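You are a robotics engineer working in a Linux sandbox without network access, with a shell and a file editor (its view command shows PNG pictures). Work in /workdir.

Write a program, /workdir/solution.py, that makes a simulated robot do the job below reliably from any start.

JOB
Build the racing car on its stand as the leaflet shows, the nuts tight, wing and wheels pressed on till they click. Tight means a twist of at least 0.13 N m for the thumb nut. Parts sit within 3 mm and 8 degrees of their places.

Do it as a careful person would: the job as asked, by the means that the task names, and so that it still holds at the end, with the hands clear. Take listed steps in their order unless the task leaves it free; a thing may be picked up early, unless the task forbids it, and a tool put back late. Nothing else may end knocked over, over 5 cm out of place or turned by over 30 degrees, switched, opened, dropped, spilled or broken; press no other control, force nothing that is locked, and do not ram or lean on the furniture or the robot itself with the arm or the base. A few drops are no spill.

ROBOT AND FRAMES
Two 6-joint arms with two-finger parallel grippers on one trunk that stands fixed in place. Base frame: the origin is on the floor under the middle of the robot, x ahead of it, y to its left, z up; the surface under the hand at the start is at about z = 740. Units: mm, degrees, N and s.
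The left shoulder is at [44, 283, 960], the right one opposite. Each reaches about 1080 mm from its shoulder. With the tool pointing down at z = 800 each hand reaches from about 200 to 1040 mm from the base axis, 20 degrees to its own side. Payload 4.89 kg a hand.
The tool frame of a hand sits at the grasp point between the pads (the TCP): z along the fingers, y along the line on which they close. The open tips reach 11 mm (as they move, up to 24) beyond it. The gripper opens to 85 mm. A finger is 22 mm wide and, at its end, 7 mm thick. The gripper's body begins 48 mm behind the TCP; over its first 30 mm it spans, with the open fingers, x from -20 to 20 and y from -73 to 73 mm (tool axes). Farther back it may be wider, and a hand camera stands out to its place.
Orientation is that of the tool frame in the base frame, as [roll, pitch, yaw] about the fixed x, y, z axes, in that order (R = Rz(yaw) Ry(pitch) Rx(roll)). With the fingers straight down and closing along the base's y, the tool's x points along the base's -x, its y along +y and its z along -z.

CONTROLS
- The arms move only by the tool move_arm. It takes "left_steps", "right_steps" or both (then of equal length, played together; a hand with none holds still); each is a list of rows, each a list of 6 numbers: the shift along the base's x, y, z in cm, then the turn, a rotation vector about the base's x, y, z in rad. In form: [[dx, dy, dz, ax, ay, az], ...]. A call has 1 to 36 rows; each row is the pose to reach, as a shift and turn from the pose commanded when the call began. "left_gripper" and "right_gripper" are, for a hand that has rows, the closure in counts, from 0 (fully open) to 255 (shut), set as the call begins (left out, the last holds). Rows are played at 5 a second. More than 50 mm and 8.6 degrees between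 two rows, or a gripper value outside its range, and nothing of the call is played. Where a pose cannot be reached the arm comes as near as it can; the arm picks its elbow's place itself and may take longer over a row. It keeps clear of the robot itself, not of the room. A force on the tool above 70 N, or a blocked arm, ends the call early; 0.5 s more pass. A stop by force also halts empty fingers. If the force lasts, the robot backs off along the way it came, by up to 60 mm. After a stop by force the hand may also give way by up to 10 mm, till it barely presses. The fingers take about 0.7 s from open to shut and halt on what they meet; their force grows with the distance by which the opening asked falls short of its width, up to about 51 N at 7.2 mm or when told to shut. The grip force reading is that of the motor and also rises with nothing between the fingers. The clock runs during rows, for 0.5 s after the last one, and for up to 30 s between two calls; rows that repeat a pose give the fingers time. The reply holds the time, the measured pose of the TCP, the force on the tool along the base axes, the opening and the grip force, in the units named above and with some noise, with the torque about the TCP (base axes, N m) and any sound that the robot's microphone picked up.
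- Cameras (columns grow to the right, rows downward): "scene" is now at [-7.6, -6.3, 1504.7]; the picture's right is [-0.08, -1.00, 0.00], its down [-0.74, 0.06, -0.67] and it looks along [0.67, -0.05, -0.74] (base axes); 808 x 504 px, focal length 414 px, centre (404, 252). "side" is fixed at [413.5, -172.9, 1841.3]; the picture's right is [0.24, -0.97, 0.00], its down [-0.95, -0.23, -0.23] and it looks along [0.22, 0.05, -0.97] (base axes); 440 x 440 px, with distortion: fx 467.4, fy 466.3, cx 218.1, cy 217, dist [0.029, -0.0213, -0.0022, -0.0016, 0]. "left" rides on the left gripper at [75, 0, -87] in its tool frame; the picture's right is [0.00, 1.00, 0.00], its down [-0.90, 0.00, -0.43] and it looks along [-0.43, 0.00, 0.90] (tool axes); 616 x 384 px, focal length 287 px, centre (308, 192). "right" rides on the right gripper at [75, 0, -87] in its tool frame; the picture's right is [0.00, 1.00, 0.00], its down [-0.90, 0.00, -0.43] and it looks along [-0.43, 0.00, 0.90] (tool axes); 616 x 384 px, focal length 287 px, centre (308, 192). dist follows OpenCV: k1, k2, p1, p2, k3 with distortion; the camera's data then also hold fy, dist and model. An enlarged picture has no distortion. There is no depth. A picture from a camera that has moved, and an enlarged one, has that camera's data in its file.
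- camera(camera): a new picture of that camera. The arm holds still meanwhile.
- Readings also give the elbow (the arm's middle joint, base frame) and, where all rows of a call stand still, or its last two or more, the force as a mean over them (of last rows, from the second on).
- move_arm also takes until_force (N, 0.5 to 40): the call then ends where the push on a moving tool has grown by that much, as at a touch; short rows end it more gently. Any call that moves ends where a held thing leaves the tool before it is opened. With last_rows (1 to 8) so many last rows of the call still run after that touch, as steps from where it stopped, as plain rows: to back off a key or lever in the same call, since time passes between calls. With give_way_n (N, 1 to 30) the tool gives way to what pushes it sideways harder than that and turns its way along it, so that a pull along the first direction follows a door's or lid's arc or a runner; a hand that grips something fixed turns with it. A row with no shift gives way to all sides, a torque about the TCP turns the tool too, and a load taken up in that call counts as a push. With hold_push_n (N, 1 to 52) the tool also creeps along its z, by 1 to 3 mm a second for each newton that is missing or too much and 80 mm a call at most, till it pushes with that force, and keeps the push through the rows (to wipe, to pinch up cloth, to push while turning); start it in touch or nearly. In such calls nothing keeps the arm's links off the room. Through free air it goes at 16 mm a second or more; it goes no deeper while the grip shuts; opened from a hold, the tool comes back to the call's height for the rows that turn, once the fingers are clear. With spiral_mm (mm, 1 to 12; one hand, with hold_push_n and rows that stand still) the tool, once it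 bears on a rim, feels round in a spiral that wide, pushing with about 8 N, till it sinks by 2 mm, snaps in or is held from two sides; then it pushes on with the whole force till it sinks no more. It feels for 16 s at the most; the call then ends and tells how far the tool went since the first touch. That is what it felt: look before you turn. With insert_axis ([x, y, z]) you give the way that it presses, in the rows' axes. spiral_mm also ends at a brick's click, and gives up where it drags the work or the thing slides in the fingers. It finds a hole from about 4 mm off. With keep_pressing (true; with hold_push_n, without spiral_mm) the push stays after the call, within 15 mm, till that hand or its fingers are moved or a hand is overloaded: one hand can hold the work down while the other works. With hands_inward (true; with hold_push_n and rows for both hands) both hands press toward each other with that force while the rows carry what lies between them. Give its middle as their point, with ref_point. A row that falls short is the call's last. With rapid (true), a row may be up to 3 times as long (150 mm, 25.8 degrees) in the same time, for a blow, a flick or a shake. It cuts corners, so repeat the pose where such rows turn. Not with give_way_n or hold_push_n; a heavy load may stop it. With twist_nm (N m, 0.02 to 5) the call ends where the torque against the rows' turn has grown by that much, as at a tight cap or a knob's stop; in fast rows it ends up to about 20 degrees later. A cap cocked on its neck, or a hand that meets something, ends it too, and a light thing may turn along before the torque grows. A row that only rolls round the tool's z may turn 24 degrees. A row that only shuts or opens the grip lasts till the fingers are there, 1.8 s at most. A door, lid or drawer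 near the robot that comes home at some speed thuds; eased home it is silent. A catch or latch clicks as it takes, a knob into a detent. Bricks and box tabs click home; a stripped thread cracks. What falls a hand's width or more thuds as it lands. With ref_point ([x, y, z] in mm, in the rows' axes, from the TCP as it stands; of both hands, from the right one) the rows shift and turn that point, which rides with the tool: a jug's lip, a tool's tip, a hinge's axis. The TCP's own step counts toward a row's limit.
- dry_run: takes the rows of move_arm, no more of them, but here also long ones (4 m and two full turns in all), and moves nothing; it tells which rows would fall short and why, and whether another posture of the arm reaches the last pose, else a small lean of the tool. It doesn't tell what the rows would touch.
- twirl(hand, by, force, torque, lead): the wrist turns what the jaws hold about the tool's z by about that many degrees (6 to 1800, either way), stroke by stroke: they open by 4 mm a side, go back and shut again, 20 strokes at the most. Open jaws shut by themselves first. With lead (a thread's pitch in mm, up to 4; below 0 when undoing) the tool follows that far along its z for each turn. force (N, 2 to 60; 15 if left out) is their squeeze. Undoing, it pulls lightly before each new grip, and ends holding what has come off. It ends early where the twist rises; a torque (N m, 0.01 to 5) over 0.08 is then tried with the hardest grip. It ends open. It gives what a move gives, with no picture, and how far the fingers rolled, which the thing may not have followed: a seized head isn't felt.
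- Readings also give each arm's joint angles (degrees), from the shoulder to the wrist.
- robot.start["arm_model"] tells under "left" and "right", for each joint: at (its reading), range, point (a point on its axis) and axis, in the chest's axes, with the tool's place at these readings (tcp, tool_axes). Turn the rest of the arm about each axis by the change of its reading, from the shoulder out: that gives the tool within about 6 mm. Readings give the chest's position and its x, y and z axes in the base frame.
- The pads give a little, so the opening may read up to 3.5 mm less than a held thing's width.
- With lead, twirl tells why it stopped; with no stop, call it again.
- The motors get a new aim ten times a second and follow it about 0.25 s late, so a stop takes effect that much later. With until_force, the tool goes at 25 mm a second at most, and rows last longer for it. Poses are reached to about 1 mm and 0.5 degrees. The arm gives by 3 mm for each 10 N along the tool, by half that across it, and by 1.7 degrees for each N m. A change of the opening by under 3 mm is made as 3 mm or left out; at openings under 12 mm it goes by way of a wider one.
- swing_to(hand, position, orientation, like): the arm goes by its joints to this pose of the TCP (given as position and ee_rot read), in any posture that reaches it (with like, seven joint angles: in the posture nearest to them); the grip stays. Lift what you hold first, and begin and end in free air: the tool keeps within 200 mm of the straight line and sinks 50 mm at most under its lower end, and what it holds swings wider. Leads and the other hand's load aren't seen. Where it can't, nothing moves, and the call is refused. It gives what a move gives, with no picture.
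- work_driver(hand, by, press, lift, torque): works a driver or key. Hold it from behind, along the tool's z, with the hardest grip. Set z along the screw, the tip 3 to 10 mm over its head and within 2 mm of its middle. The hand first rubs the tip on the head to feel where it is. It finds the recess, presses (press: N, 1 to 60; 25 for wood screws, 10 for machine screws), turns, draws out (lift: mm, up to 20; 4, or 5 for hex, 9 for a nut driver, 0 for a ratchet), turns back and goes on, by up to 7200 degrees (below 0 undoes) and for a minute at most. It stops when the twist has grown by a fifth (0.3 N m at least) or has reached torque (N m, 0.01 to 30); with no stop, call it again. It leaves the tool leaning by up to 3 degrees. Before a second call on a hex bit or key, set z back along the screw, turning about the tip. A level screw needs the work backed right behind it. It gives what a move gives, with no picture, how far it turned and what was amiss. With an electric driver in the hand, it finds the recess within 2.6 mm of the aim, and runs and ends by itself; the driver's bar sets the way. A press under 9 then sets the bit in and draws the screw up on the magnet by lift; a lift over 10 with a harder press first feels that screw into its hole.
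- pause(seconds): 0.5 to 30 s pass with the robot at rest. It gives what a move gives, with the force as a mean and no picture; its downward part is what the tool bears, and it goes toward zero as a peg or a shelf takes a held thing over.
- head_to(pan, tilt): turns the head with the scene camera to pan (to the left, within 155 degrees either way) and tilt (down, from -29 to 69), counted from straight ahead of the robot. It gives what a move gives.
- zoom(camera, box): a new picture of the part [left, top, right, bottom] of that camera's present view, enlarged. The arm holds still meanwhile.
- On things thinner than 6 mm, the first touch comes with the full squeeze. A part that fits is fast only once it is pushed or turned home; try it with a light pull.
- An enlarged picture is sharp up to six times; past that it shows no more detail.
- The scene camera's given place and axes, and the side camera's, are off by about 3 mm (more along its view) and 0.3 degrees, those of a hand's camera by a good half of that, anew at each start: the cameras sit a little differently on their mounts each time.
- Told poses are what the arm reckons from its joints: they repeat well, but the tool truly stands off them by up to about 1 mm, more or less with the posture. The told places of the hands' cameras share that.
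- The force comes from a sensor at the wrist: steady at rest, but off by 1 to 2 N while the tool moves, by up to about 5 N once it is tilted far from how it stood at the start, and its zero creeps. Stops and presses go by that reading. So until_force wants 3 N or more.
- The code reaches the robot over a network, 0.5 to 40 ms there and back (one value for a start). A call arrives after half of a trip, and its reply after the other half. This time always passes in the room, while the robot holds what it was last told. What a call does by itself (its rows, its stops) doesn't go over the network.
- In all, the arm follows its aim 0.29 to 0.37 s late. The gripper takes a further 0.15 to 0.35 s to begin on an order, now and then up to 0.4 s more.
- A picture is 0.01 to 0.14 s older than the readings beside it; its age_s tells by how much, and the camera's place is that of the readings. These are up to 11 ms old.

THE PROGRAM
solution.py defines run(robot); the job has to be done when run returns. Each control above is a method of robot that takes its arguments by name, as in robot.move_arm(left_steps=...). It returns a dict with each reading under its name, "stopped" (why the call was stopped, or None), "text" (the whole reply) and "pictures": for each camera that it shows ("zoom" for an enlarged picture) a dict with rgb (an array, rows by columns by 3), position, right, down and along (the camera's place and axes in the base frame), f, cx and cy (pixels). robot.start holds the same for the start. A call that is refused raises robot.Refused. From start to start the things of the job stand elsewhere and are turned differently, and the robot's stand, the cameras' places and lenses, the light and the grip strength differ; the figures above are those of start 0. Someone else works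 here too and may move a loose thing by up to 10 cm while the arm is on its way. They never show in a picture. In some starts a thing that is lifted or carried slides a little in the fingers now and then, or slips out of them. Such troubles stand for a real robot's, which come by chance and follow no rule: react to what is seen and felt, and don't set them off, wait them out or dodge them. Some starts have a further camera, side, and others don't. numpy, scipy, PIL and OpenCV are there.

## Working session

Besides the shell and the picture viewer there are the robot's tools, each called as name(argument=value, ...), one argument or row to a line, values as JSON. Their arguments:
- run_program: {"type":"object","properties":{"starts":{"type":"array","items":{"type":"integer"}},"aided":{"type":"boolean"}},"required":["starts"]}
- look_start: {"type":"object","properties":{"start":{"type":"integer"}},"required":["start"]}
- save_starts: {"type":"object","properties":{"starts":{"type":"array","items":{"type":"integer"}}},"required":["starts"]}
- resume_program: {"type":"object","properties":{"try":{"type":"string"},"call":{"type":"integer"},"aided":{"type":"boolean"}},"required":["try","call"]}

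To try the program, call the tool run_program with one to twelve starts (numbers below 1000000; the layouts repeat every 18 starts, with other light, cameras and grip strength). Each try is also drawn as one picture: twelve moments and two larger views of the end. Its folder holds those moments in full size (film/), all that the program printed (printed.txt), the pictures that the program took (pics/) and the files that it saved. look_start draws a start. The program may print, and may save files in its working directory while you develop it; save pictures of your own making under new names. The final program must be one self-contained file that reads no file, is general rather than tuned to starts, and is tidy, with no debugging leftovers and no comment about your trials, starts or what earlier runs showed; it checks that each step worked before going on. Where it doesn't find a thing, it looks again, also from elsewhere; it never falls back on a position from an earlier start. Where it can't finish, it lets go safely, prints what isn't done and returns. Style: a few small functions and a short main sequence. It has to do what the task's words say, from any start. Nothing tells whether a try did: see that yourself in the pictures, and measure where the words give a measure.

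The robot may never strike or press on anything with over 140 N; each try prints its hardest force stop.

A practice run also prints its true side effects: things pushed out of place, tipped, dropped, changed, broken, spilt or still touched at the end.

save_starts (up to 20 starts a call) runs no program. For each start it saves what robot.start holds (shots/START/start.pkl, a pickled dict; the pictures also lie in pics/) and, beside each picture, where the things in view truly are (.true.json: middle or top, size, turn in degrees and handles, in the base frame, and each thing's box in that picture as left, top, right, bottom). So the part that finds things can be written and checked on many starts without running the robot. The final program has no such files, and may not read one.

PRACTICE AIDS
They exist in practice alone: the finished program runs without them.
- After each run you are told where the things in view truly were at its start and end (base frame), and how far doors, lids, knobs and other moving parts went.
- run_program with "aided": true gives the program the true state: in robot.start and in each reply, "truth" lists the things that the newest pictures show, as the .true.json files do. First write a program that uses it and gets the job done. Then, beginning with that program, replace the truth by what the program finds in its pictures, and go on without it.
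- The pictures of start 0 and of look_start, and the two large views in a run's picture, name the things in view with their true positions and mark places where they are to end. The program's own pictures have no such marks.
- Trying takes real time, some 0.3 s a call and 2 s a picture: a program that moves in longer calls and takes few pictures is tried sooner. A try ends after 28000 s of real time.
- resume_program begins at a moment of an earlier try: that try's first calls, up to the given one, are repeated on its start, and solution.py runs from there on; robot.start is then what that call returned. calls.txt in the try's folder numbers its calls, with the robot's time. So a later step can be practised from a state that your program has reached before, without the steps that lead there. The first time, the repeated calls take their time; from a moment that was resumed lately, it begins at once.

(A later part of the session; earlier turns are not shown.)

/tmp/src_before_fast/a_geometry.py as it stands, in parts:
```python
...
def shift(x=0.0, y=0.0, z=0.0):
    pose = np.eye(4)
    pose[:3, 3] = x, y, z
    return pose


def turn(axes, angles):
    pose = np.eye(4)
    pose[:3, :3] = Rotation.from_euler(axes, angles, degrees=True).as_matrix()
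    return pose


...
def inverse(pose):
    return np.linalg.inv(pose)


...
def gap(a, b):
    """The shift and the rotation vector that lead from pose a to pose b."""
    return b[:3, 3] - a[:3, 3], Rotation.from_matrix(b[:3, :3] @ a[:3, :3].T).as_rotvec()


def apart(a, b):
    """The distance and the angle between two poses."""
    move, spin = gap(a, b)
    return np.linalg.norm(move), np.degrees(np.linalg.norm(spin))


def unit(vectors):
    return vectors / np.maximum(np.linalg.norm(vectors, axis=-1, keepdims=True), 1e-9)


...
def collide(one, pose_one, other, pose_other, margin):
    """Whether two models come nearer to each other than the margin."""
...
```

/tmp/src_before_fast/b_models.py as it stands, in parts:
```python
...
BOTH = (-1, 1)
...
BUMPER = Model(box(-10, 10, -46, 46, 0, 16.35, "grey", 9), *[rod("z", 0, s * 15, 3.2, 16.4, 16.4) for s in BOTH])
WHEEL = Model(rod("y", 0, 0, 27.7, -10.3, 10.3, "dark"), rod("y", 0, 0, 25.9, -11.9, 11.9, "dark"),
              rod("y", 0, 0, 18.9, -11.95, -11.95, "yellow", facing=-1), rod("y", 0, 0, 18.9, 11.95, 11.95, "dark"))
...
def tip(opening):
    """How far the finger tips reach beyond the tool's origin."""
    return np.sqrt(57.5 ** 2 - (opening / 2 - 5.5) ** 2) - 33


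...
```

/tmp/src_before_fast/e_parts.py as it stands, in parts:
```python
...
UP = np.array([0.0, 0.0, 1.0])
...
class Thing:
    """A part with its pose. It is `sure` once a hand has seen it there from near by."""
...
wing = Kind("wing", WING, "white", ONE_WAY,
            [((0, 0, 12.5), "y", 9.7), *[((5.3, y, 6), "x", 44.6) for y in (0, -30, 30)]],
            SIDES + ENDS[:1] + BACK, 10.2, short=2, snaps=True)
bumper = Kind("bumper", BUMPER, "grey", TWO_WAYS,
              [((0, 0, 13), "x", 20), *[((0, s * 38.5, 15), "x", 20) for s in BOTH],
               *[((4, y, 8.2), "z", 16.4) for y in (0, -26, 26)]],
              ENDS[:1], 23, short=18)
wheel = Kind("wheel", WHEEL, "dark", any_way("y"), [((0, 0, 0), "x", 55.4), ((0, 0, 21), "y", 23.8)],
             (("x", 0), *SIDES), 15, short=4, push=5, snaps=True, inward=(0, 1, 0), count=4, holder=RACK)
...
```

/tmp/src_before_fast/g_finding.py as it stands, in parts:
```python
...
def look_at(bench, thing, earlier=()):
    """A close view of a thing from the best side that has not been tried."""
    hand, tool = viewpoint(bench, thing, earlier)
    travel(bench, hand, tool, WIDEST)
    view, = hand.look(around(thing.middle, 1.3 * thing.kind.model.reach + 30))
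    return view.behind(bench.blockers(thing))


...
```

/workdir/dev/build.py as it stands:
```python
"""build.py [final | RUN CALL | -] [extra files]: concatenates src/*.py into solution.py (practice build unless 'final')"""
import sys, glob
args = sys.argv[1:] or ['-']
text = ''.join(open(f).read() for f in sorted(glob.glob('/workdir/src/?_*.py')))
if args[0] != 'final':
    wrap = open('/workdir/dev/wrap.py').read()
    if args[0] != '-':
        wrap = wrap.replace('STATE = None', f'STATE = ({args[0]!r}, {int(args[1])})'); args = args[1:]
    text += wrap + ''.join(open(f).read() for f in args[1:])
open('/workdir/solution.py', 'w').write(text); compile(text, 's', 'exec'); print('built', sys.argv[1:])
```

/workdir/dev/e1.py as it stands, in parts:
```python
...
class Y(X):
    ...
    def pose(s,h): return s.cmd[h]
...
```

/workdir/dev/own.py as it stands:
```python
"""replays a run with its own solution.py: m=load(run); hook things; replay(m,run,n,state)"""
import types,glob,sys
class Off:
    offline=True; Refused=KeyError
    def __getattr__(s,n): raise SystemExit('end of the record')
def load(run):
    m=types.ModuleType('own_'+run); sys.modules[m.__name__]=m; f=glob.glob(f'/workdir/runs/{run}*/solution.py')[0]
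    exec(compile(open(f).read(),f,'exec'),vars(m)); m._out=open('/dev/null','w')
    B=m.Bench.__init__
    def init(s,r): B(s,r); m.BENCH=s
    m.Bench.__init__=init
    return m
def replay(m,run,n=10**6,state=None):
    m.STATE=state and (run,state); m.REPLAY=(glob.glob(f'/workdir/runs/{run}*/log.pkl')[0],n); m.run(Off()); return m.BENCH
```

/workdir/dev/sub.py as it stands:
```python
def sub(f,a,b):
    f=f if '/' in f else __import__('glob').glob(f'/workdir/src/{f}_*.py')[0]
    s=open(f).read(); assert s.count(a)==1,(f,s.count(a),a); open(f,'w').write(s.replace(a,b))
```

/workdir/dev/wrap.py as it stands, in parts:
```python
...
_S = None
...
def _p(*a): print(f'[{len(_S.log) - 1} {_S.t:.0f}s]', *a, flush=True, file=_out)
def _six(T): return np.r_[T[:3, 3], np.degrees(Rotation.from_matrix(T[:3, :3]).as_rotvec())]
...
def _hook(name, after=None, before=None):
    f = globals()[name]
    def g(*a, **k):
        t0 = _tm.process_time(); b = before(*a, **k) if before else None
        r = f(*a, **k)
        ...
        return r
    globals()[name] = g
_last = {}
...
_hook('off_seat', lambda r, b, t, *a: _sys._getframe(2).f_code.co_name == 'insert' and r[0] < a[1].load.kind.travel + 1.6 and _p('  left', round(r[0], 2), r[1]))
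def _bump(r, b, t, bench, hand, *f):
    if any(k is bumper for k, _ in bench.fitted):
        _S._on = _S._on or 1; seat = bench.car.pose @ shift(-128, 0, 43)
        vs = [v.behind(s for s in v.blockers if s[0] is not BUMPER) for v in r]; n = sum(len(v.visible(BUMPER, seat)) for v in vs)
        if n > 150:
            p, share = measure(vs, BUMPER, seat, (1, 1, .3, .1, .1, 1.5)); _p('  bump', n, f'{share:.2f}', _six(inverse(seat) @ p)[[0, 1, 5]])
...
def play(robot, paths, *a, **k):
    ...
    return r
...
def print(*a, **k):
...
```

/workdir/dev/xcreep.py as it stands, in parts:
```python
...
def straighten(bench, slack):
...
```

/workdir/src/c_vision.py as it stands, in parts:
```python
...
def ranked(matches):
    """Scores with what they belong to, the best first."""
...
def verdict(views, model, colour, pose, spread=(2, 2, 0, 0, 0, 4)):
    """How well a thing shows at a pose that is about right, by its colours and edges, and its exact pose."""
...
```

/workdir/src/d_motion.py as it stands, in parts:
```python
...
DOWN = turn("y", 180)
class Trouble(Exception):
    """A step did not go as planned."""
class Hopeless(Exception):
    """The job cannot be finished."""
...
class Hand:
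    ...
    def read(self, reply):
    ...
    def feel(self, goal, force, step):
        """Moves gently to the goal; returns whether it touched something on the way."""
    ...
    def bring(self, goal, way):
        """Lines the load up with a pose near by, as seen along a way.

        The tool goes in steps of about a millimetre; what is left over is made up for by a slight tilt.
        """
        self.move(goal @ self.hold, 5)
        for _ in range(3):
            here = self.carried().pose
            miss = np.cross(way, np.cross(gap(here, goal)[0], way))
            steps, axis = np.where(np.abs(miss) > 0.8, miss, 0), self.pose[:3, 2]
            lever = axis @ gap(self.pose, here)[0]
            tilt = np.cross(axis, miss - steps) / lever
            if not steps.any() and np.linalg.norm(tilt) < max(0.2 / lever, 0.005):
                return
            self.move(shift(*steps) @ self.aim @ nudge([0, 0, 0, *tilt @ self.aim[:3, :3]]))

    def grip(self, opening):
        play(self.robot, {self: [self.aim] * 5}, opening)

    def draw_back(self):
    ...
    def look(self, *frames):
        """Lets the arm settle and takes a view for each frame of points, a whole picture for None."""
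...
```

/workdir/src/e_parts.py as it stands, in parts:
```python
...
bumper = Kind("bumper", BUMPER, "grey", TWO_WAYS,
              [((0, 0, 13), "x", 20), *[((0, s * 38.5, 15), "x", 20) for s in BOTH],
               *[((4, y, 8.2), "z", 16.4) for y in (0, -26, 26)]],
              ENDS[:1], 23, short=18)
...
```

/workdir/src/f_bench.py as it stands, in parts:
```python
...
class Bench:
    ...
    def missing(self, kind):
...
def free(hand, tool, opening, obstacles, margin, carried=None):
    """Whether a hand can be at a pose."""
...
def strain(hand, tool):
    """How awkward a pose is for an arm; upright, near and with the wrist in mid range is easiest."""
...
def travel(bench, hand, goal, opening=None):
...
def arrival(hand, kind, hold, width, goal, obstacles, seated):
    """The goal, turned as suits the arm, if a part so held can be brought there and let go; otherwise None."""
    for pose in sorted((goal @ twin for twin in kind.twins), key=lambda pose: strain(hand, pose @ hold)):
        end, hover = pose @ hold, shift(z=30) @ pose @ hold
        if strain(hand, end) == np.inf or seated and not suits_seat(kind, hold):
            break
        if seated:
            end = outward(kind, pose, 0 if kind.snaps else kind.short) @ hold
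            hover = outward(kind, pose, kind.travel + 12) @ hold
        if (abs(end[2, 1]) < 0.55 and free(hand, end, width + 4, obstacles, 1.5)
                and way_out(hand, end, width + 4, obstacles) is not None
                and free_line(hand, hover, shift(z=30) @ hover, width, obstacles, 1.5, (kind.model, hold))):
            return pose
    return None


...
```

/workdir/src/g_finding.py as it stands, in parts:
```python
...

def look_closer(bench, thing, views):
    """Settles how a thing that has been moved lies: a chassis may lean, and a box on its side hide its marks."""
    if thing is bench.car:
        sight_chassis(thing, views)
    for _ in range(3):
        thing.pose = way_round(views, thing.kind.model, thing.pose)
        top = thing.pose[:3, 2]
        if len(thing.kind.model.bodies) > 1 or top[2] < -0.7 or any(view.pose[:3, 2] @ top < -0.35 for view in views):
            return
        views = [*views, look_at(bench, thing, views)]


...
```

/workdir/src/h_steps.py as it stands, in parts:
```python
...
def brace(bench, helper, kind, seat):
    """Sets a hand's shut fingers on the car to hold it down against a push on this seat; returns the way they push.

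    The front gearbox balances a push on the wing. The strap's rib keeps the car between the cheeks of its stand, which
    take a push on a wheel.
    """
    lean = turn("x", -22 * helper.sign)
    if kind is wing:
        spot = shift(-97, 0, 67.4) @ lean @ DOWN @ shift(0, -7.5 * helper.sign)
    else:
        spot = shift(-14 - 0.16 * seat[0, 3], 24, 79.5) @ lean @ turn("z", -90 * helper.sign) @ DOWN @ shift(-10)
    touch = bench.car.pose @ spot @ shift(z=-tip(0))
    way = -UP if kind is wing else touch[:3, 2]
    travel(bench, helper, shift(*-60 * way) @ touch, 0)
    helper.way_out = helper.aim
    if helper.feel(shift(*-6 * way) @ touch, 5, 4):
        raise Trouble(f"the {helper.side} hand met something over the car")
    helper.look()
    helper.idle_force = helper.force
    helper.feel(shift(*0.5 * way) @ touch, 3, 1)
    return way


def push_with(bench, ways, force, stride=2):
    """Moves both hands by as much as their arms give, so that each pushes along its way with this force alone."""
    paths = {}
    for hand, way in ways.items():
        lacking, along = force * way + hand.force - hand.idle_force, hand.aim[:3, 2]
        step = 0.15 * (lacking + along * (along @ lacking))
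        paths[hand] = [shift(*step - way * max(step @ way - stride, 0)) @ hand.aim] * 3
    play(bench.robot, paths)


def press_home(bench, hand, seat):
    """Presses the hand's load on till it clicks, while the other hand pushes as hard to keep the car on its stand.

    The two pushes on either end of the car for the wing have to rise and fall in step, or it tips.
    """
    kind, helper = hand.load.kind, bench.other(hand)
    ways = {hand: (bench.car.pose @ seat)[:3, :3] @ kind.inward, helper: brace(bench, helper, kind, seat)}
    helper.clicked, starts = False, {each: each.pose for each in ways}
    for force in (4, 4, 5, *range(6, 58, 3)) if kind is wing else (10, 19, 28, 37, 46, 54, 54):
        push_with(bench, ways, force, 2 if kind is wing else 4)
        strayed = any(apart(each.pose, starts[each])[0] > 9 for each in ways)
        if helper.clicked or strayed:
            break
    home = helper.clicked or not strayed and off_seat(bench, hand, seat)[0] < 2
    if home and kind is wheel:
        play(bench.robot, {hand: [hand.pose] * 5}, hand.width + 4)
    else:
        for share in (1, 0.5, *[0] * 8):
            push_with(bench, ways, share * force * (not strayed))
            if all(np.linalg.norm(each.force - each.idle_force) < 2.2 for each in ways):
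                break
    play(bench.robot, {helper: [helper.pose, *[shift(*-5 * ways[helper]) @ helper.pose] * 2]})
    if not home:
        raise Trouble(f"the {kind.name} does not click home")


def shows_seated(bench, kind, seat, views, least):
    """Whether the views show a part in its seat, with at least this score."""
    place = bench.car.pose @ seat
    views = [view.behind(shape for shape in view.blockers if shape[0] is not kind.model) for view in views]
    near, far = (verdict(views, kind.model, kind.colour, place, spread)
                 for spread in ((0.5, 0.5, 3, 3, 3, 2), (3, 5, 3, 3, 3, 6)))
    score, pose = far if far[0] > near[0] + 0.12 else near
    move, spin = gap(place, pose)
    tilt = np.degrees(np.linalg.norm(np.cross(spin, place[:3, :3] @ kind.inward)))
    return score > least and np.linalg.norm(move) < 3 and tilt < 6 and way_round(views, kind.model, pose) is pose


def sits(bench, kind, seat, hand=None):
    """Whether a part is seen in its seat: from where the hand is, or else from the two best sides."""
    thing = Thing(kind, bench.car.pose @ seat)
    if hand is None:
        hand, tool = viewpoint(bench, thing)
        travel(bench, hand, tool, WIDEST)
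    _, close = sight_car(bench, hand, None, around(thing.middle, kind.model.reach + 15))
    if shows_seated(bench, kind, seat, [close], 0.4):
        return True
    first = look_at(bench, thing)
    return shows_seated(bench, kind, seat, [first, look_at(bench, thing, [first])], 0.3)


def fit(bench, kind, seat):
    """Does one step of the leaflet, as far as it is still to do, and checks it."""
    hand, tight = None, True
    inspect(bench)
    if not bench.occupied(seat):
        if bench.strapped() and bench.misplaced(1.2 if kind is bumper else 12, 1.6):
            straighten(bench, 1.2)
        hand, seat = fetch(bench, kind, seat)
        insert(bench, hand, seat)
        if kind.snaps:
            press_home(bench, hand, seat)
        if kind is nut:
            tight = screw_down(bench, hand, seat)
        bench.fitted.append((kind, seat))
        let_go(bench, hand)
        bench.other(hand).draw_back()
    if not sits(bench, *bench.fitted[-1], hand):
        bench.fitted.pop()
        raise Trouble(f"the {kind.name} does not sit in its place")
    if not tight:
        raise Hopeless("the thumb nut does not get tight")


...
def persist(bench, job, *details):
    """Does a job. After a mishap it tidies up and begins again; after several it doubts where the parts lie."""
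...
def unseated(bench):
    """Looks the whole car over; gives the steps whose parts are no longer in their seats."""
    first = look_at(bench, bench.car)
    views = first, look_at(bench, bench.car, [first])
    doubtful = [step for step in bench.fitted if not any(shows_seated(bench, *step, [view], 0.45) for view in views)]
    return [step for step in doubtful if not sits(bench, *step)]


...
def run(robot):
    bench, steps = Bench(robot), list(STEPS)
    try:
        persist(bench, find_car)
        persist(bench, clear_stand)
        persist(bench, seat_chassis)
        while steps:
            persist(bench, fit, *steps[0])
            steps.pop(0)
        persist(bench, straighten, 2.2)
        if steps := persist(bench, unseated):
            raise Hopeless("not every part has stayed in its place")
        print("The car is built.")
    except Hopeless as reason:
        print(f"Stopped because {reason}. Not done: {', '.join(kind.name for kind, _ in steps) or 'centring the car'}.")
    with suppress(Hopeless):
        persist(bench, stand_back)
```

```bash
cd /workdir/dev; cp -r ../src /tmp/src_before_prise; cat > /tmp/e.py <<'E'
from sub import sub
sub('e','''              [((0, 0, 13), "x", 20), *[((0, s * 38.5, 15), "x", 20) for s in BOTH],
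               *[((4, y, 8.2), "z", 16.4) for y in (0, -26, 26)]],''','''              [((0, 0, 13), "x", 20), *[((0, s * 38.5, 15), "x", 20) for s in BOTH],
               *[((4, y, 8.2), "z", 16.4) for y in (0, -26, 26)], *[((0, s * 36.7, 16), "x", 20) for s in BOTH]],''')
sub('f','''    """The goal, turned as suits the arm, if a part so held can be brought there and let go; otherwise None."""
''','''    """The goal, turned as suits the arm, if a part so held can be brought there and let go; otherwise None."""
    # Once the front wheels are on, the fingers that hold the bumper only just fit in beside them.
    cramped = kind is bumper and any(shape[0] is WHEEL and collide(BUMPER, goal, *shape, 15) for shape in obstacles)
''')
sub('f','free(hand, end, width + 4, obstacles, 1.5)','free(hand, end, width + 4, obstacles, 0.5 if cramped else 1.4)')
sub('h','''    The front gearbox balances a push on the wing. The strap's rib keeps the car between the cheeks of its stand, which
    take a push on a wheel.
    """
    lean = turn("x", -22 * helper.sign)
    if kind is wing:
        spot = shift(-97, 0, 67.4) @ lean @ DOWN @ shift(0, -7.5 * helper.sign)
    else:
        spot = shift(-14 - 0.16 * seat[0, 3], 24, 79.5) @ lean @ turn("z", -90 * helper.sign) @ DOWN @ shift(-10)
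    touch = bench.car.pose @ spot @ shift(z=-tip(0))
    way = -UP if kind is wing else touch[:3, 2]
''','''    The front gearbox balances a push on the wing, and the strap's front end a pull on the bumper. The strap's rib keeps
    the car between the cheeks of its stand, which take a push on a wheel.
    """
    lean = turn("x", -22 * helper.sign)
    if kind is wheel:
        spot = shift(-14 - 0.16 * seat[0, 3], 24, 79.5) @ lean @ turn("z", -90 * helper.sign) @ DOWN @ shift(-10)
    else:
        spot = shift(*(-97, 0, 67.4) if kind is wing else (-50, 20, 68.2)) @ lean @ DOWN @ shift(0, -7.5 * helper.sign)
    touch = bench.car.pose @ spot @ shift(z=-tip(0))
    way = touch[:3, 2] if kind is wheel else -UP
''')
sub('h','''    """Moves both hands by as much as their arms give, so that each pushes along its way with this force alone."""
''','''    """Moves both hands by as much as their arms give, so that each pushes with its way times this force alone."""
''')
sub('h','''        paths[hand] = [shift(*step - way * max(step @ way - stride, 0)) @ hand.aim] * 3
    play(bench.robot, paths)
''','''        paths[hand] = [shift(*step - unit(way) * max(step @ unit(way) - stride, 0)) @ hand.aim] * 3
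    play(bench.robot, paths)


def ease_off(bench, ways, force):
    """Lets the pushes of both hands fall from this force to nothing, in step."""
    for share in (1, 0.5, *[0] * 8):
        push_with(bench, ways, share * force)
        if all(np.linalg.norm(hand.force - hand.idle_force) < 2.2 for hand in ways):
            break
''')
sub('h','''        for share in (1, 0.5, *[0] * 8):
            push_with(bench, ways, share * force * (not strayed))
            if all(np.linalg.norm(each.force - each.idle_force) < 2.2 for each in ways):
                break
    play(bench.robot, {helper: [helper.pose''','''        ease_off(bench, ways, 0 if strayed else force)
    play(bench.robot, {helper: [helper.pose''')
sub('h','''def shows_seated(''','''def jammed(bench, seat):
    """Whether the bumper, which is not in its seat, is seen lower than the tips of its pins."""
    place = bench.car.pose @ seat
    views = two_looks(bench, Thing(bumper, place))
    poses = [shift(z=rise) @ place for rise in (4, 11, 18)]
    return max(verdict(views, BUMPER, bumper.colour, pose, (3, 5, 3, 2, 2, 4))[0] for pose in poses) > 0.45


def prise_off(bench, seat):
    """Eases a jammed bumper up its pins on open fingers till it comes off, while the other hand holds the car down."""
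    fork = bench.car.pose @ shift(-122, 0, 28) @ turn("zy", (180, 123)) @ shift(-11, 0, -tip(54))
    hand, helper = sorted(bench.hands, key=lambda hand: strain(hand, fork))
    travel(bench, hand, shift(-50) @ fork, 54)
    hand.way_out = hand.aim
    if hand.feel(fork, 5, 4):
        raise Trouble(f"the {hand.side} hand met something under the bumper")
    hand.look()
    hand.idle_force = hand.force
    ways = {hand: np.array([0.18, 0, 0.44]), helper: brace(bench, helper, bumper, seat)}
    hand.feel(shift(z=32) @ fork, 3, 1)
    start = helper.pose
    for force in (10, 20, 30, 40, 50, *[58] * 70):
        push_with(bench, ways, force, 4)
        reply = bench.robot.pause(seconds=20 if force > 50 else 0.5)
        for each in ways:
            each.read(reply)
        off = gap(fork, hand.pose)[0][2] > 31
        if off or apart(start, helper.pose)[0] > 6:
            break
    ease_off(bench, ways, 0)
    helper.draw_back()
    hand.draw_back()
    if not off:
        raise Trouble("the bumper is stuck on its pins")


def shows_seated(''')
sub('h','''    first = look_at(bench, thing)
    return shows_seated(bench, kind, seat, [first, look_at(bench, thing, [first])], 0.3)
''','''    return shows_seated(bench, kind, seat, two_looks(bench, thing), 0.3)
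''')
sub('h','''    first = look_at(bench, bench.car)
    views = first, look_at(bench, bench.car, [first])
''','''    views = two_looks(bench, bench.car)
''')
sub('g','''def look_closer(''','''def two_looks(bench, thing):
    first = look_at(bench, thing)
    return first, look_at(bench, thing, [first])


def look_closer(''')
sub('h','''            straighten(bench, 1.2)
        hand, seat''','''            straighten(bench, 1.2)
        if kind is bumper and bench.missing(kind) and jammed(bench, seat):
            prise_off(bench, seat)
        hand, seat''')
sub('h','''        while steps:
            persist(bench, fit, *steps[0])
            steps.pop(0)
        persist(bench, straighten, 2.2)
        if steps := persist(bench, unseated):
            raise Hopeless("not every part has stayed in its place")
''','''        for _ in range(3):
            while steps:
                persist(bench, fit, *steps[0])
                steps.pop(0)
            persist(bench, straighten, 2.2)
            steps = persist(bench, unseated)
            # The bumper alone lies loose enough to be shaken out of its seat and to be fitted once more.
            if [kind for kind, _ in steps] != [bumper]:
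                break
            bench.fitted = [step for step in bench.fitted if step[0] is not bumper]
        if steps:
            raise Hopeless("not every part has stayed in its place")
''')
sub('wrap.py','''def _bump(''','''_hook('jammed', lambda r, b, t, *a: _p('JAMMED', r))
_hook('push_with', lambda r, b, t, bench, ways, force, *a: _sys._getframe(2).f_code.co_name == 'prise_off' and _p('  prise', force, *[f'{h.side[0]} {h.pose[:3, 3].round(1)} F{(h.force - h.idle_force).round(0)}' for h in ways], [t['centre'] for t in _S.log[-1][2].get('truth') or [] if t['name'] == 'front bumper']))
def _bump(''')
E
PYTHONPATH=.:$PYTHONPATH python3 /tmp/e.py; cat sub.py; awk 'length>120' ../src/*.py; tail -12 ../runs/057_start115/log.txt | cut -c1-160
```

```text
def sub(f,a,b):
    f=f if '/' in f else __import__('glob').glob(f'/workdir/src/{f}_*.py')[0]
    s=open(f).read(); assert s.count(a)==1,(f,s.count(a),a); open(f,'w').write(s.replace(a,b))
[614 1248s]   car left [ 3.28  0.41  1.09 -0.   -0.01  0.68] 0.61
[614 1248s]   bump 277 0.12 [ 2.48  0.27 -1.41]
[614 1248s] SEAT wheel True 3 0.48 [ 0.2 -0.5 -1.6  0.1  3.5  0.3] 
[614 1248s] STATE 15
[618 1258s]   car right [ 2.54 -0.08  0.65 -0.01  0.01  0.8 ] 0.54
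[628 1274s]   car right [ 0.92 -0.02 -0.05 -0.    0.   -0.12] 0.57
[638 1287s]   car right [ 0.59  0.37  0.17  0.01  0.07 -0.12] 0.55
[638 1287s]   bump 484 0.46 [-0.48  0.12  0.23]
[644 1295s] SEAT bumper False 10 0.46 [-2.2  0.3  5.2  0.5 -1.2  0.5] 
[644 1295s] UNSEATED ['bumper']
[644 1295s] TROUBLE Stopped because not every part has stayed in its place. Not done: bumper. []
[645 1298s] END real 2259 cpu 116Traceback (most recent call last):
  File "/tmp/e.py", line 129, in <module>
    sub('wrap.py','''def _bump(''','''_hook('jammed', lambda r, b, t, *a: _p('JAMMED', r))
    ~~~^^^^^^^^^^^^^^^^^^^^^^^^^^^^^^^^^^^^^^^^^^^^^^^^^^^^^^^^^^^^^^^^^^^^^^^^^^^^^^^^^^^
    _hook('push_with', lambda r, b, t, bench, ways, force, *a: _sys._getframe(2).f_code.co_name == 'prise_off' and _p('  prise', force, *[f'{h.side[0]} {h.pose[:3, 3].round(1)} F{(h.force - h.idle_force).round(0)}' for h in ways], [t['centre'] for t in _S.log[-1][2].get('truth') or [] if t['name'] == 'front bumper']))
    ^^^^^^^^^^^^^^^^^^^^^^^^^^^^^^^^^^^^^^^^^^^^^^^^^^^^^^^^^^^^^^^^^^^^^^^^^^^^^^^^^^^^^^^^^^^^^^^^^^^^^^^^^^^^^^^^^^^^^^^^^^^^^^^^^^^^^^^^^^^^^^^^^^^^^^^^^^^^^^^^^^^^^^^^^^^^^^^^^^^^^^^^^^^^^^^^^^^^^^^^^^^^^^^^^^^^^^^^^^^^^^^^^^^^^^^^^^^^^^^^^^^^^^^^^^^^^^^^^^^^^^^^^^^^^^^^^^^^^^^^^^^^^^^^^^^^^^^^^^^^^^^^^^^^^^^^^^^
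    def _bump(''')
    ^^^^^^^^^^^^^^
  File "/workdir/dev/sub.py", line 2, in sub
    f=f if '/' in f else __import__('glob').glob(f'/workdir/src/{f}_*.py')[0]
                         ~~~~~~~~~~~~~~~~~~~~~~~~~~~~~~~~~~~~~~~~~~~~~~~~~^^^
IndexError: list index out of range
```

```bash
cd /workdir/dev; cat > /tmp/e.py <<'E'
from sub import sub
sub('./wrap.py','''def _bump(''','''_hook('jammed', lambda r, b, t, *a: _p('JAMMED', r, _last['verdict'][0]))
_hook('push_with', lambda r, b, t, bench, ways, force, *a: _sys._getframe(2).f_code.co_name == 'prise_off' and _p('  prise', force, *[f'{h.side[0]} {h.pose[:3, 3].round(1)} F{(h.force - h.idle_force).round(0)}' for h in ways], [t['centre'] for t in _S.log[-1][2].get('truth') or [] if t['name'] == 'front bumper']))
def _bump(''')
E
PYTHONPATH=.:$PYTHONPATH python3 /tmp/e.py; cat > t_jam.py <<'E'
import own, numpy as np
for run,st in (('057_start115',614),):
    m=own.load(run); V=[]
    f=m.shows_seated
    def g(bench,kind,seat,views,least):
        if kind is m.bumper and len(views)==2:
            place=bench.car.pose@seat
            for rise in (4,11,18):
                s,p=m.verdict(views,m.BUMPER,'grey',m.shift(z=rise)@place,(3,5,3,2,2,4)); print(rise,round(s,2),m._six(m.inverse(bench.car.pose@m.shift(-128,0,43))@p))
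        return f(bench,kind,seat,views,least)
    m.shows_seated=g
    own.replay(m,run,10**6,st)
E
OMP_NUM_THREADS=1 python3 t_jam.py; python3 build.py 057_start115 614
```

```text
4 0.51 [-2.71  7.75  5.85  0.07 -0.94  0.06]
11 0.51 [-2.73  7.74  5.88  0.07 -0.95  0.06]
18 0.25 [-2.55  2.35 21.05  1.06  0.9   0.93]
Stopped because not every part has stayed in its place. Not done: bumper.
built ['057_start115', '614']
```

```bash
cd /workdir/dev; cat > /tmp/e.py <<'E'
from sub import sub
sub('h','''    poses = [shift(z=rise) @ place for rise in (4, 11, 18)]
    return max(verdict(views, BUMPER, bumper.colour, pose, (3, 5, 3, 2, 2, 4))[0] for pose in poses) > 0.45
''','''    score, pose = ranked(verdict(views, BUMPER, bumper.colour, shift(z=rise) @ place, (3, 5, 3, 2, 2, 4))
                         for rise in (4, 11, 18))[0]
    return score > 0.38 and gap(place, pose)[0][2] < 21
''')
E
PYTHONPATH=.:$PYTHONPATH python3 /tmp/e.py; python3 build.py 057_start115 614
```

```text
built ['057_start115', '614']
```

resume_program(
  try="057_start115",
  call=614,
  aided=true,
)

```text
start 115: the program ran to its end; ended at 1883 s after 205 calls; force stops 0; side effects: none; picture: runs/062_start115/film.png
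truly, at the start (base frame, mm): car battery middle [623.0, 29.0, 751.0], turned -1.0 degrees; finned controller middle [748.0, -11.0, 751.0], turned 79.0 degrees; small receiver middle [692.0, -245.0, 749.0], turned -70.0 degrees; steering servo middle [623.0, -190.0, 757.0], turned -117.0 degrees; car motor middle [788.0, 48.0, 753.0], turned 155.0 degrees; battery strap middle [668.0, 240.0, 747.0], turned -179.0 degrees; front bumper middle [513.0, -70.0, 748.0], turned -16.0 degrees; aerial tube middle [624.0, -375.0, 808.0], turned -103.0 degrees; racing wheel middle [403.0, 89.0, 776.0], turned 25.0 degrees; racing wheel middle [432.0, 28.0, 776.0], turned -155.0 degrees; racing wheel middle [479.0, 125.0, 776.0], turned 25.0 degrees; racing wheel middle [508.0, 64.0, 776.0], turned -155.0 degrees; thumb nut middle [646.0, -298.0, 746.0], turned -85.0 degrees; thumb nut middle [524.0, -220.0, 746.0], turned 127.0 degrees; rear wing middle [781.0, -258.0, 750.0], turned -108.0 degrees; propeller duct middle [595.0, -492.0, 754.0], turned -90.0 degrees
truly, at the end (base frame, mm): car battery middle [659.0, -66.0, 794.0], turned 90.0 degrees; finned controller middle [702.0, -114.0, 794.0], turned 90.0 degrees; small receiver middle [662.0, -115.0, 792.0], turned -90.0 degrees; steering servo middle [615.0, -115.0, 800.0], turned -90.0 degrees; car motor middle [744.0, -89.0, 798.0], turned 90.0 degrees; battery strap middle [659.0, -66.0, 812.0], turned -90.0 degrees; front bumper middle [542.0, -82.0, 802.0], turned 90.0 degrees; aerial tube middle [743.0, -126.0, 843.0], turned -72.0 degrees; racing wheel middle [574.0, -21.0, 796.0], turned 1.0 degrees; racing wheel middle [774.0, -158.0, 796.0], turned 180.0 degrees; racing wheel middle [774.0, -21.0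, 796.0], turned 0.0 degrees; racing wheel middle [574.0, -158.0, 796.0], turned 180.0 degrees; thumb nut middle [719.0, -66.0, 815.0], turned -76.0 degrees; thumb nut middle [601.0, -66.0, 815.0], turned 124.0 degrees; rear wing middle [804.0, -90.0, 840.0], turned -90.0 degrees; brown mailer right front ear middle [498.0, 549.0, 741.0], turned to -0.0 degrees (shut 90.0, open 0.0)
truly, parts that move: brown mailer right front ear turns from 90 (shut) to 0 (open) degrees: -0 at the start, -0 to -0 on the way, -0 at the end
Setback: the bumper is stuck on its pins.
Setback: the left hand met something over the car.
Setback: the left hand met something over the car.
Setback: the left hand met something over the car.
Setback: the left hand met something over the car.
Setback: the left hand met something over the car.
Setback: the left hand met something over the car.
Setback: the left hand met something over the car.
Stopped because the left hand met something over the car. Not done: bumper.
```

```bash
cd /workdir; sed 's/  */ /g; s/array//g' runs/062_start115/log.txt | cut -c1-190 | head -70
```

```text
[618 1257s] car right [ 2.46 -0.11 0.37 -0.01 0.03 0.87] 0.50
[619 1261s] JUMP [538.0, -84.0, 798.0] [666.0, -90.0, 810.0]
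[628 1272s] car right [ 0.38 0.33 0.08 0. 0.01 -0.17] 0.54
[638 1286s] car right [ 0.21 0.33 0.45 0. 0.06 -0.35] 0.55
[638 1286s] bump 484 0.47 [-0.46 0.12 0.25]
[644 1294s] SEAT bumper False 10 0.52 [-2.3 0.4 5.1 0.1 -1. 0.3] true-est [-3.4 7.8 5.7] yaw 90.0 tilt 0
[644 1294s] UNSEATED ['bumper']
[650 1303s] JAMMED True 0.7712007555983633
[659 1328s] feel False goal-pose [0.18 0.74 0.45] F [-0.2 0.6 1.9]
[660 1330s] feel True goal-pose [ 0.54 0.12 23.8 ] F [-0.3 0.1 0.5]
[661 1332s] prise 10 r [521.8 -88.8 779.2] F[-0. -0. -2.] l [617.4 -67.9 833.5] F[-1. 0. 4.] [[536.0, -81.0, 798.0]]
[663 1334s] prise 20 r [522.6 -89.1 779.6] F[-2. -2. -7.] l [618. -68.2 833.5] F[-2. 3. 12.] [[537.0, -82.0, 798.0]]
[665 1336s] prise 30 r [522.6 -89.1 779.6] F[-2. -2. -9.] l [618.1 -68.2 833.4] F[-3. 5. 20.] [[537.0, -82.0, 798.0]]
[667 1338s] prise 40 r [522.9 -89.2 779.7] F[ -3. -2. -12.] l [618.2 -68.2 833.3] F[-2. 5. 28.] [[537.0, -82.0, 798.0]]
[669 1341s] prise 50 r [523.3 -89.7 779.7] F[ -5. -3. -18.] l [618.6 -68.5 833.2] F[-4. 8. 36.] [[538.0, -82.0, 798.0]]
[671 1343s] prise 58 r [523.5 -89.8 779.8] F[ -6. -2. -21.] l [618.7 -68.4 833.1] F[-4. 7. 44.] [[538.0, -82.0, 798.0]]
[673 1365s] prise 58 r [524.4 -90.2 780.1] F[ -8. -1. -21.] l [619.6 -68.5 833. ] F[-3. 7. 51.] [[539.0, -83.0, 798.0]]
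[675 1386s] prise 58 r [525. -90.3 780.7] F[ -8. 0. -21.] l [620.3 -68.5 832.9] F[ 0. 4. 53.] [[540.0, -83.0, 798.0]]
[677 1408s] prise 58 r [525.6 -90.5 780.9] F[ -8. -2. -21.] l [620.7 -68.5 833. ] F[ 3. 4. 54.] [[540.0, -83.0, 799.0]]
[679 1430s] prise 58 r [526. -90.5 781.3] F[ -5. 1. -23.] l [621.1 -68.4 833. ] F[ 2. 2. 56.] [[541.0, -83.0, 799.0]]
[681 1452s] prise 58 r [526.1 -90.6 782. ] F[ -8. 1. -23.] l [621.1 -68.5 832.9] F[-1. 2. 59.] [[541.0, -83.0, 800.0]]
[683 1473s] prise 58 r [526.9 -90.4 782.4] F[ -8. -2. -23.] l [621.8 -68.4 832.6] F[ 2. -0. 58.] [[541.0, -83.0, 800.0]]
[685 1495s] prise 58 r [527.4 -90.3 782.8] F[-11. 1. -23.] l [622.3 -68.3 832.6] F[ 2. 2. 58.] [[542.0, -83.0, 800.0]]
[687 1517s] prise 58 r [527.9 -90.6 783.5] F[ -8. -2. -22.] l [623.1 -68.5 832.9] F[ 4. 1. 58.] [[543.0, -83.0, 801.0]]
[689 1539s] prise 58 r [528.1 -90.4 784. ] F[ -8. 1. -23.] l [623.4 -68.3 832.9] F[ 3. -1. 58.] [[543.0, -83.0, 801.0]]
[698 1570s] TROUBLE Setback: the bumper is stuck on its pins. ['fit', 'prise_off']
[706 1588s] JAMMED True 0.5005051095905422
[713 1610s] feel True goal-pose [-0.22 0.14 -5.85] F [0.6 1.1 2. ]
[713 1610s] TROUBLE Setback: the left hand met something over the car. ['fit', 'prise_off', 'brace']
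[723 1631s] JAMMED True 0.4598862132941881
[730 1653s] feel True goal-pose [-0.52 0.34 -5.95] F [0.2 0.7 2.4]
[730 1653s] TROUBLE Setback: the left hand met something over the car. ['fit', 'prise_off', 'brace']
[740 1675s] JAMMED True 0.549738728491661
[747 1697s] feel True goal-pose [-0.22 0.34 -5.95] F [0.8 0.5 2.6]
[747 1697s] TROUBLE Setback: the left hand met something over the car. ['fit', 'prise_off', 'brace']
[757 1718s] JAMMED True 0.47084593086951465
[764 1740s] feel True goal-pose [-0.32 0.34 -5.95] F [0.3 0.3 2.2]
[764 1740s] TROUBLE Setback: the left hand met something over the car. ['fit', 'prise_off', 'brace']
[774 1761s] JAMMED True 0.48711037326472395
[781 1783s] feel True goal-pose [ 0.08 0.04 -5.85] F [0.5 0.2 2.1]
[781 1783s] TROUBLE Setback: the left hand met something over the car. ['fit', 'prise_off', 'brace']
[791 1804s] JAMMED True 0.4456738405229553
[798 1826s] feel True goal-pose [ 0.08 -0.16 -5.85] F [0.5 0.7 2. ]
[798 1826s] TROUBLE Setback: the left hand met something over the car. ['fit', 'prise_off', 'brace']
[808 1848s] JAMMED True 0.45681727926065996
[815 1870s] feel True goal-pose [-0.12 0.64 -5.95] F [0.8 0.8 2.3]
[815 1870s] TROUBLE Setback: the left hand met something over the car. ['fit', 'prise_off', 'brace']
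[815 1870s] TROUBLE Stopped because the left hand met something over the car. Not done: bumper. ['persist']
[819 1883s] END real 1860 cpu 11
```

```bash
cd /workdir/dev; cat > /tmp/e.py <<'E'
from sub import sub
sub('h','''    fork = bench.car.pose @ shift(-122, 0, 28) @ turn("zy", (180, 123)) @ shift(-11, 0, -tip(54))
''','''    straighten(bench, 1.2)
    fork = bench.car.pose @ shift(-122, 0, 28) @ turn("zy", (180, 123)) @ shift(-11, 0, -tip(54))
''')
sub('h','''    ways = {hand: np.array([0.18, 0, 0.44]), helper: brace(bench, helper, bumper, seat)}
''','''    ways = {hand: np.array([0.16, 0, 0.48]), helper: brace(bench, helper, bumper, seat) - (0.16, 0, 0)}
''')
sub('h','''        off = gap(fork, hand.pose)[0][2] > 31
        if off or apart(start, helper.pose)[0] > 6:
            break
''','''        off, strayed = gap(fork, hand.pose)[0][2] > 32, apart(start, helper.pose)[0] > 9
        if off or strayed:
            break
''')
sub('h','''        raise Trouble("the bumper is stuck on its pins")
''','''        raise (Trouble if strayed else Hopeless)("the bumper is stuck on its pins")
''')
E
PYTHONPATH=.:$PYTHONPATH python3 /tmp/e.py; python3 build.py 057_start115 614
```

```text
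built ['057_start115', '614']
```

resume_program(
  try="057_start115",
  call=614,
  aided=true,
)

```text
start 115: the program ran to its end; ended at 3146 s after 476 calls; force stops 4, the hardest at 193 N; side effects: none; picture: runs/063_start115/film.png
truly, at the start (base frame, mm): car battery middle [623.0, 29.0, 751.0], turned -1.0 degrees; finned controller middle [748.0, -11.0, 751.0], turned 79.0 degrees; small receiver middle [692.0, -245.0, 749.0], turned -70.0 degrees; steering servo middle [623.0, -190.0, 757.0], turned -117.0 degrees; car motor middle [788.0, 48.0, 753.0], turned 155.0 degrees; battery strap middle [668.0, 240.0, 747.0], turned -179.0 degrees; front bumper middle [513.0, -70.0, 748.0], turned -16.0 degrees; aerial tube middle [624.0, -375.0, 808.0], turned -103.0 degrees; racing wheel middle [403.0, 89.0, 776.0], turned 25.0 degrees; racing wheel middle [432.0, 28.0, 776.0], turned -155.0 degrees; racing wheel middle [479.0, 125.0, 776.0], turned 25.0 degrees; racing wheel middle [508.0, 64.0, 776.0], turned -155.0 degrees; thumb nut middle [646.0, -298.0, 746.0], turned -85.0 degrees; thumb nut middle [524.0, -220.0, 746.0], turned 127.0 degrees; rear wing middle [781.0, -258.0, 750.0], turned -108.0 degrees; propeller duct middle [595.0, -492.0, 754.0], turned -90.0 degrees
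truly, at the end (base frame, mm): car battery middle [656.0, -64.0, 796.0], turned 93.0 degrees; finned controller middle [710.0, -112.0, 803.0], turned 56.0 degrees; small receiver middle [838.0, -299.0, 749.0], turned -74.0 degrees; steering servo middle [657.0, -221.0, 748.0], turned 141.0 degrees; car motor middle [741.0, -83.0, 798.0], turned 94.0 degrees; battery strap middle [656.0, -65.0, 815.0], turned -86.0 degrees; front bumper middle [540.0, -86.0, 812.0], turned 93.0 degrees; aerial tube middle [741.0, -125.0, 843.0], turned -65.0 degrees; racing wheel middle [568.0, -24.0, 800.0], turned -80.0 degrees; racing wheel middle [775.0, -150.0, 795.0], turned 131.0 degrees; racing wheel middle [767.0, -13.0, 800.0], turned -45.0 degrees; racing wheel middle [575.0, -161.0, 795.0], turned 156.0 degrees; thumb nut middle [715.0, -61.0, 818.0], turned -71.0 degrees; thumb nut middle [597.0, -68.0, 818.0], turned 129.0 degrees; rear wing middle [801.0, -82.0, 842.0], turned -87.0 degrees; brown mailer right front ear middle [498.0, 549.0, 741.0], turned to -0.0 degrees (shut 90.0, open 0.0)
truly, parts that move: brown mailer right front ear turns from 90 (shut) to 0 (open) degrees: -0 at the start, -0 to -0 on the way, -0 at the end
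Setback: the bumper is stuck on its pins.
Setback: the bumper is stuck on its pins.
Setback: the left arm did not arrive.
Setback: the left arm did not arrive.
Setback: the left arm did not arrive.
Setback: the left arm did not arrive.
Setback: the left arm did not arrive.
Setback: the left arm did not arrive.
Stopped because the left arm did not arrive. Not done: bumper.
```

```bash
cd /workdir; sed 's/  */ /g; s/array//g' runs/063_start115/log.txt | cut -c1-170 | awk '!/prise/ || (++n%3==0)' | head -100
```

```text
[618 1257s] car right [ 2.31 0.05 0.92 -0.01 0.01 0.81] 0.56
[619 1261s] JUMP [538.0, -84.0, 798.0] [666.0, -90.0, 810.0]
[628 1273s] car right [ 0.76 0.21 -0.12 0. 0.01 -0.12] 0.57
[638 1286s] car right [ 1.05 0.21 0.12 -0. 0.02 -0.26] 0.55
[638 1286s] bump 484 0.45 [-0.59 0.38 0.29]
[644 1294s] SEAT bumper False 10 0.40 [-1. -0.1 2.3 -1.7 -1. -0.7] true-est [-3.2 7.1 6.1] yaw 90.0 tilt 0
[644 1294s] UNSEATED ['bumper']
[650 1302s] JAMMED True 0.5377454335118312
[654 1308s] car right [ 0.94 0.44 0.19 -0. 0. -0.13] 0.55
[662 1332s] feel True goal-pose [-0.06 0.27 0.03] F [-0.3 0.9 1.7]
[663 1335s] feel True goal-pose [ 0.54 -0.01 22.1 ] F [-0.3 0. -0.3]
[668 1341s] prise 30 r [522.9 -89.7 779.7] F[ -3. -2. -11.] l [618.7 -68.1 833.4] F[-0. 4. 19.] [[537.0, -82.0, 798.0]]
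[674 1348s] prise 58 r [523.4 -90.5 780.1] F[ -6. -2. -22.] l [618.8 -68.5 833.3] F[ 1. 6. 40.] [[538.0, -83.0, 798.0]]
[680 1413s] prise 58 r [523.9 -90.6 781.3] F[ -8. -2. -25.] l [619.2 -68.2 833.1] F[ 7. 4. 55.] [[538.0, -83.0, 799.0]]
[686 1478s] prise 58 r [523.9 -90.8 783. ] F[ -8. -2. -25.] l [619.1 -68.1 833. ] F[ 9. 0. 58.] [[538.0, -83.0, 800.0]]
[692 1543s] prise 58 r [523.1 -90.9 784.7] F[ -8. 1. -25.] l [618.9 -68.2 833. ] F[ 9. 0. 58.] [[538.0, -83.0, 802.0]]
[698 1608s] prise 58 r [522.1 -91.3 786.5] F[-11. -2. -25.] l [618.5 -68.1 832.9] F[ 9. 0. 58.] [[538.0, -83.0, 803.0]]
[704 1674s] prise 58 r [520.4 -91.6 789. ] F[-11. -2. -25.] l [618.5 -68.2 832.9] F[ 9. -0. 58.] [[538.0, -84.0, 804.0]]
[710 1739s] prise 58 r [519.4 -91.3 791.3] F[ -8. 2. -25.] l [618.5 -68.2 832.9] F[ 9. -0. 58.] [[538.0, -84.0, 806.0]]
[716 1804s] prise 58 r [518.1 -91.5 793.2] F[-11. -2. -25.] l [618.4 -68.2 832.9] F[ 9. -0. 58.] [[538.0, -84.0, 807.0]]
[722 1870s] prise 58 r [517.7 -91.6 795.2] F[ -8. -1. -26.] l [618.4 -68.2 833. ] F[10. 0. 58.] [[538.0, -84.0, 808.0]]
[728 1935s] prise 58 r [516.6 -91.6 797.1] F[ -8. -1. -25.] l [618.4 -68.2 832.9] F[ 9. 0. 58.] [[538.0, -84.0, 810.0]]
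[733 1981s] ! pause ['stops so far: 1, the hardest at 193 N', 'stopped (right hand): the force on the tool passed its limit at 193 N (the readings are from after the stop
[734 1982s] ! move_arm ['stops so far: 1, the hardest at 193 N']
[735 1984s] ! move_arm ['stops so far: 1, the hardest at 193 N']
[736 1985s] ! move_arm ['stops so far: 1, the hardest at 193 N']
[737 1986s] ! move_arm ['stops so far: 1, the hardest at 193 N']
[738 1987s] ! move_arm ['stops so far: 1, the hardest at 193 N']
[739 1988s] ! move_arm ['stops so far: 1, the hardest at 193 N']
[740 1990s] ! move_arm ['stops so far: 1, the hardest at 193 N']
[741 1991s] ! move_arm ['stops so far: 1, the hardest at 193 N']
[741 1991s] TROUBLE Setback: the bumper is stuck on its pins. ['fit', 'prise_off']
[742 1998s] ! move_arm ['stops so far: 1, the hardest at 193 N']
[743 2000s] ! move_arm ['stops so far: 1, the hardest at 193 N']
[744 2001s] ! pause ['stops so far: 1, the hardest at 193 N']
[746 2005s] ! move_arm ['stops so far: 1, the hardest at 193 N']
[747 2008s] ! move_arm ['stops so far: 1, the hardest at 193 N']
[748 2010s] ! pause ['stops so far: 1, the hardest at 193 N']
[749 2010s] JAMMED True 0.5032517665977493
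[750 2012s] ! move_arm ['stops so far: 1, the hardest at 193 N']
[751 2015s] ! move_arm ['stops so far: 1, the hardest at 193 N']
[752 2016s] ! pause ['stops so far: 1, the hardest at 193 N']
[753 2016s] car right [ 6.29 -0.29 0.33 -0.01 -0. 0.32] 0.43
[754 2020s] ! move_arm ['stops so far: 1, the hardest at 193 N']
[755 2023s] ! move_arm ['stops so far: 1, the hardest at 193 N']
[756 2024s] ! move_arm ['stops so far: 1, the hardest at 193 N']
[757 2026s] ! move_arm ['stops so far: 1, the hardest at 193 N']
[758 2027s] ! move_arm ['stops so far: 1, the hardest at 193 N']
[759 2029s] ! move_arm ['stops so far: 1, the hardest at 193 N']
[760 2030s] ! move_arm ['stops so far: 1, the hardest at 193 N']
[761 2032s] ! move_arm ['stops so far: 1, the hardest at 193 N']
[762 2032s] ! pause ['stops so far: 1, the hardest at 193 N']
[763 2032s] car right [-0.27 0.01 0.17 -0. 0. -0.08] 0.44
[764 2040s] ! move_arm ['stops so far: 1, the hardest at 193 N']
[765 2043s] ! move_arm ['stops so far: 1, the hardest at 193 N']
[766 2044s] ! pause ['stops so far: 1, the hardest at 193 N']
[767 2046s] ! move_arm ['stops so far: 1, the hardest at 193 N']
[768 2050s] ! move_arm ['stops so far: 1, the hardest at 193 N']
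[769 2054s] ! move_arm ['stops so far: 1, the hardest at 193 N']
[770 2055s] ! pause ['stops so far: 1, the hardest at 193 N']
[771 2057s] ! move_arm ['stops so far: 1, the hardest at 193 N']
[771 2057s] feel False goal-pose [0.51 0.3 0.02] F [0.4 1.7 1.6]
[772 2062s] ! move_arm ['stops so far: 1, the hardest at 193 N']
[772 2062s] feel True goal-pose [ 0.63 0.12 14.69] F [-0.2 -0.2 0. ]
[773 2063s] ! move_arm ['stops so far: 1, the hardest at 193 N']
[774 2064s] ! pause ['stops so far: 1, the hardest at 193 N']
[775 2065s] ! move_arm ['stops so far: 1, the hardest at 193 N']
[776 2066s] ! pause ['stops so far: 1, the hardest at 193 N']
[777 2067s] ! move_arm ['stops so far: 1, the hardest at 193 N']
[777 2067s] prise 30 r [522.1 -90.5 788.1] F[ -2. -2. -11.] l [617.2 -68.6 833.3] F[-1. 5. 19.] [[536.0, -83.0, 806.0]]
[778 2068s] ! pause ['stops so far: 1, the hardest at 193 N']
[779 2070s] ! move_arm ['stops so far: 1, the hardest at 193 N']
[780 2071s] ! pause ['stops so far: 1, the hardest at 193 N']
[781 2072s] ! move_arm ['stops so far: 1, the hardest at 193 N']
[782 2073s] ! pause ['stops so far: 1, the hardest at 193 N']
[783 2074s] ! move_arm ['stops so far: 1, the hardest at 193 N']
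[783 2074s] prise 58 r [522.3 -90.7 788.3] F[ -5. -1. -23.] l [617.1 -68.6 833.1] F[ 3. 8. 42.] [[536.0, -83.0, 806.0]]
[784 2095s] ! pause ['stops so far: 1, the hardest at 193 N']
[785 2096s] ! move_arm ['stops so far: 1, the hardest at 193 N']
[786 2116s] ! pause ['stops so far: 1, the hardest at 193 N']
[787 2118s] ! move_arm ['stops so far: 1, the hardest at 193 N']
[788 2138s] ! pause ['stops so far: 1, the hardest at 193 N']
[789 2139s] ! move_arm ['stops so far: 1, the hardest at 193 N']
[789 2139s] prise 58 r [523. -90.9 790. ] F[ -8. -1. -24.] l [617.9 -68.5 832.9] F[ 6. 4. 55.] [[537.0, -83.0, 808.0]]
[790 2160s] ! pause ['stops so far: 1, the hardest at 193 N']
[791 2161s] ! move_arm ['stops so far: 1, the hardest at 193 N']
[792 2182s] ! pause ['stops so far: 1, the hardest at 193 N']
[793 2183s] ! move_arm ['stops so far: 1, the hardest at 193 N']
[794 2203s] ! pause ['stops so far: 1, the hardest at 193 N']
[795 2205s] ! move_arm ['stops so far: 1, the hardest at 193 N']
[795 2205s] prise 58 r [523.1 -91. 791.1] F[ -8. -1. -24.] l [618. -68.4 832.8] F[ 9. 1. 57.] [[538.0, -83.0, 809.0]]
[796 2225s] ! pause ['stops so far: 1, the hardest at 193 N']
[797 2226s] ! move_arm ['stops so far: 1, the hardest at 193 N']
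[798 2247s] ! pause ['stops so far: 1, the hardest at 193 N']
[799 2248s] ! move_arm ['stops so far: 1, the hardest at 193 N']
[800 2269s] ! pause ['stops so far: 1, the hardest at 193 N']
[801 2270s] ! move_arm ['stops so far: 1, the hardest at 193 N']
[801 2270s] prise 58 r [523.1 -91.4 792.5] F[ -7. -0. -24.] l [618. -68.4 832.8] F[10. 0. 57.] [[538.0, -83.0, 810.0]]
[802 2290s] ! pause ['stops so far: 1, the hardest at 193 N']
[803 2292s] ! move_arm ['stops so far: 1, the hardest at 193 N']
```

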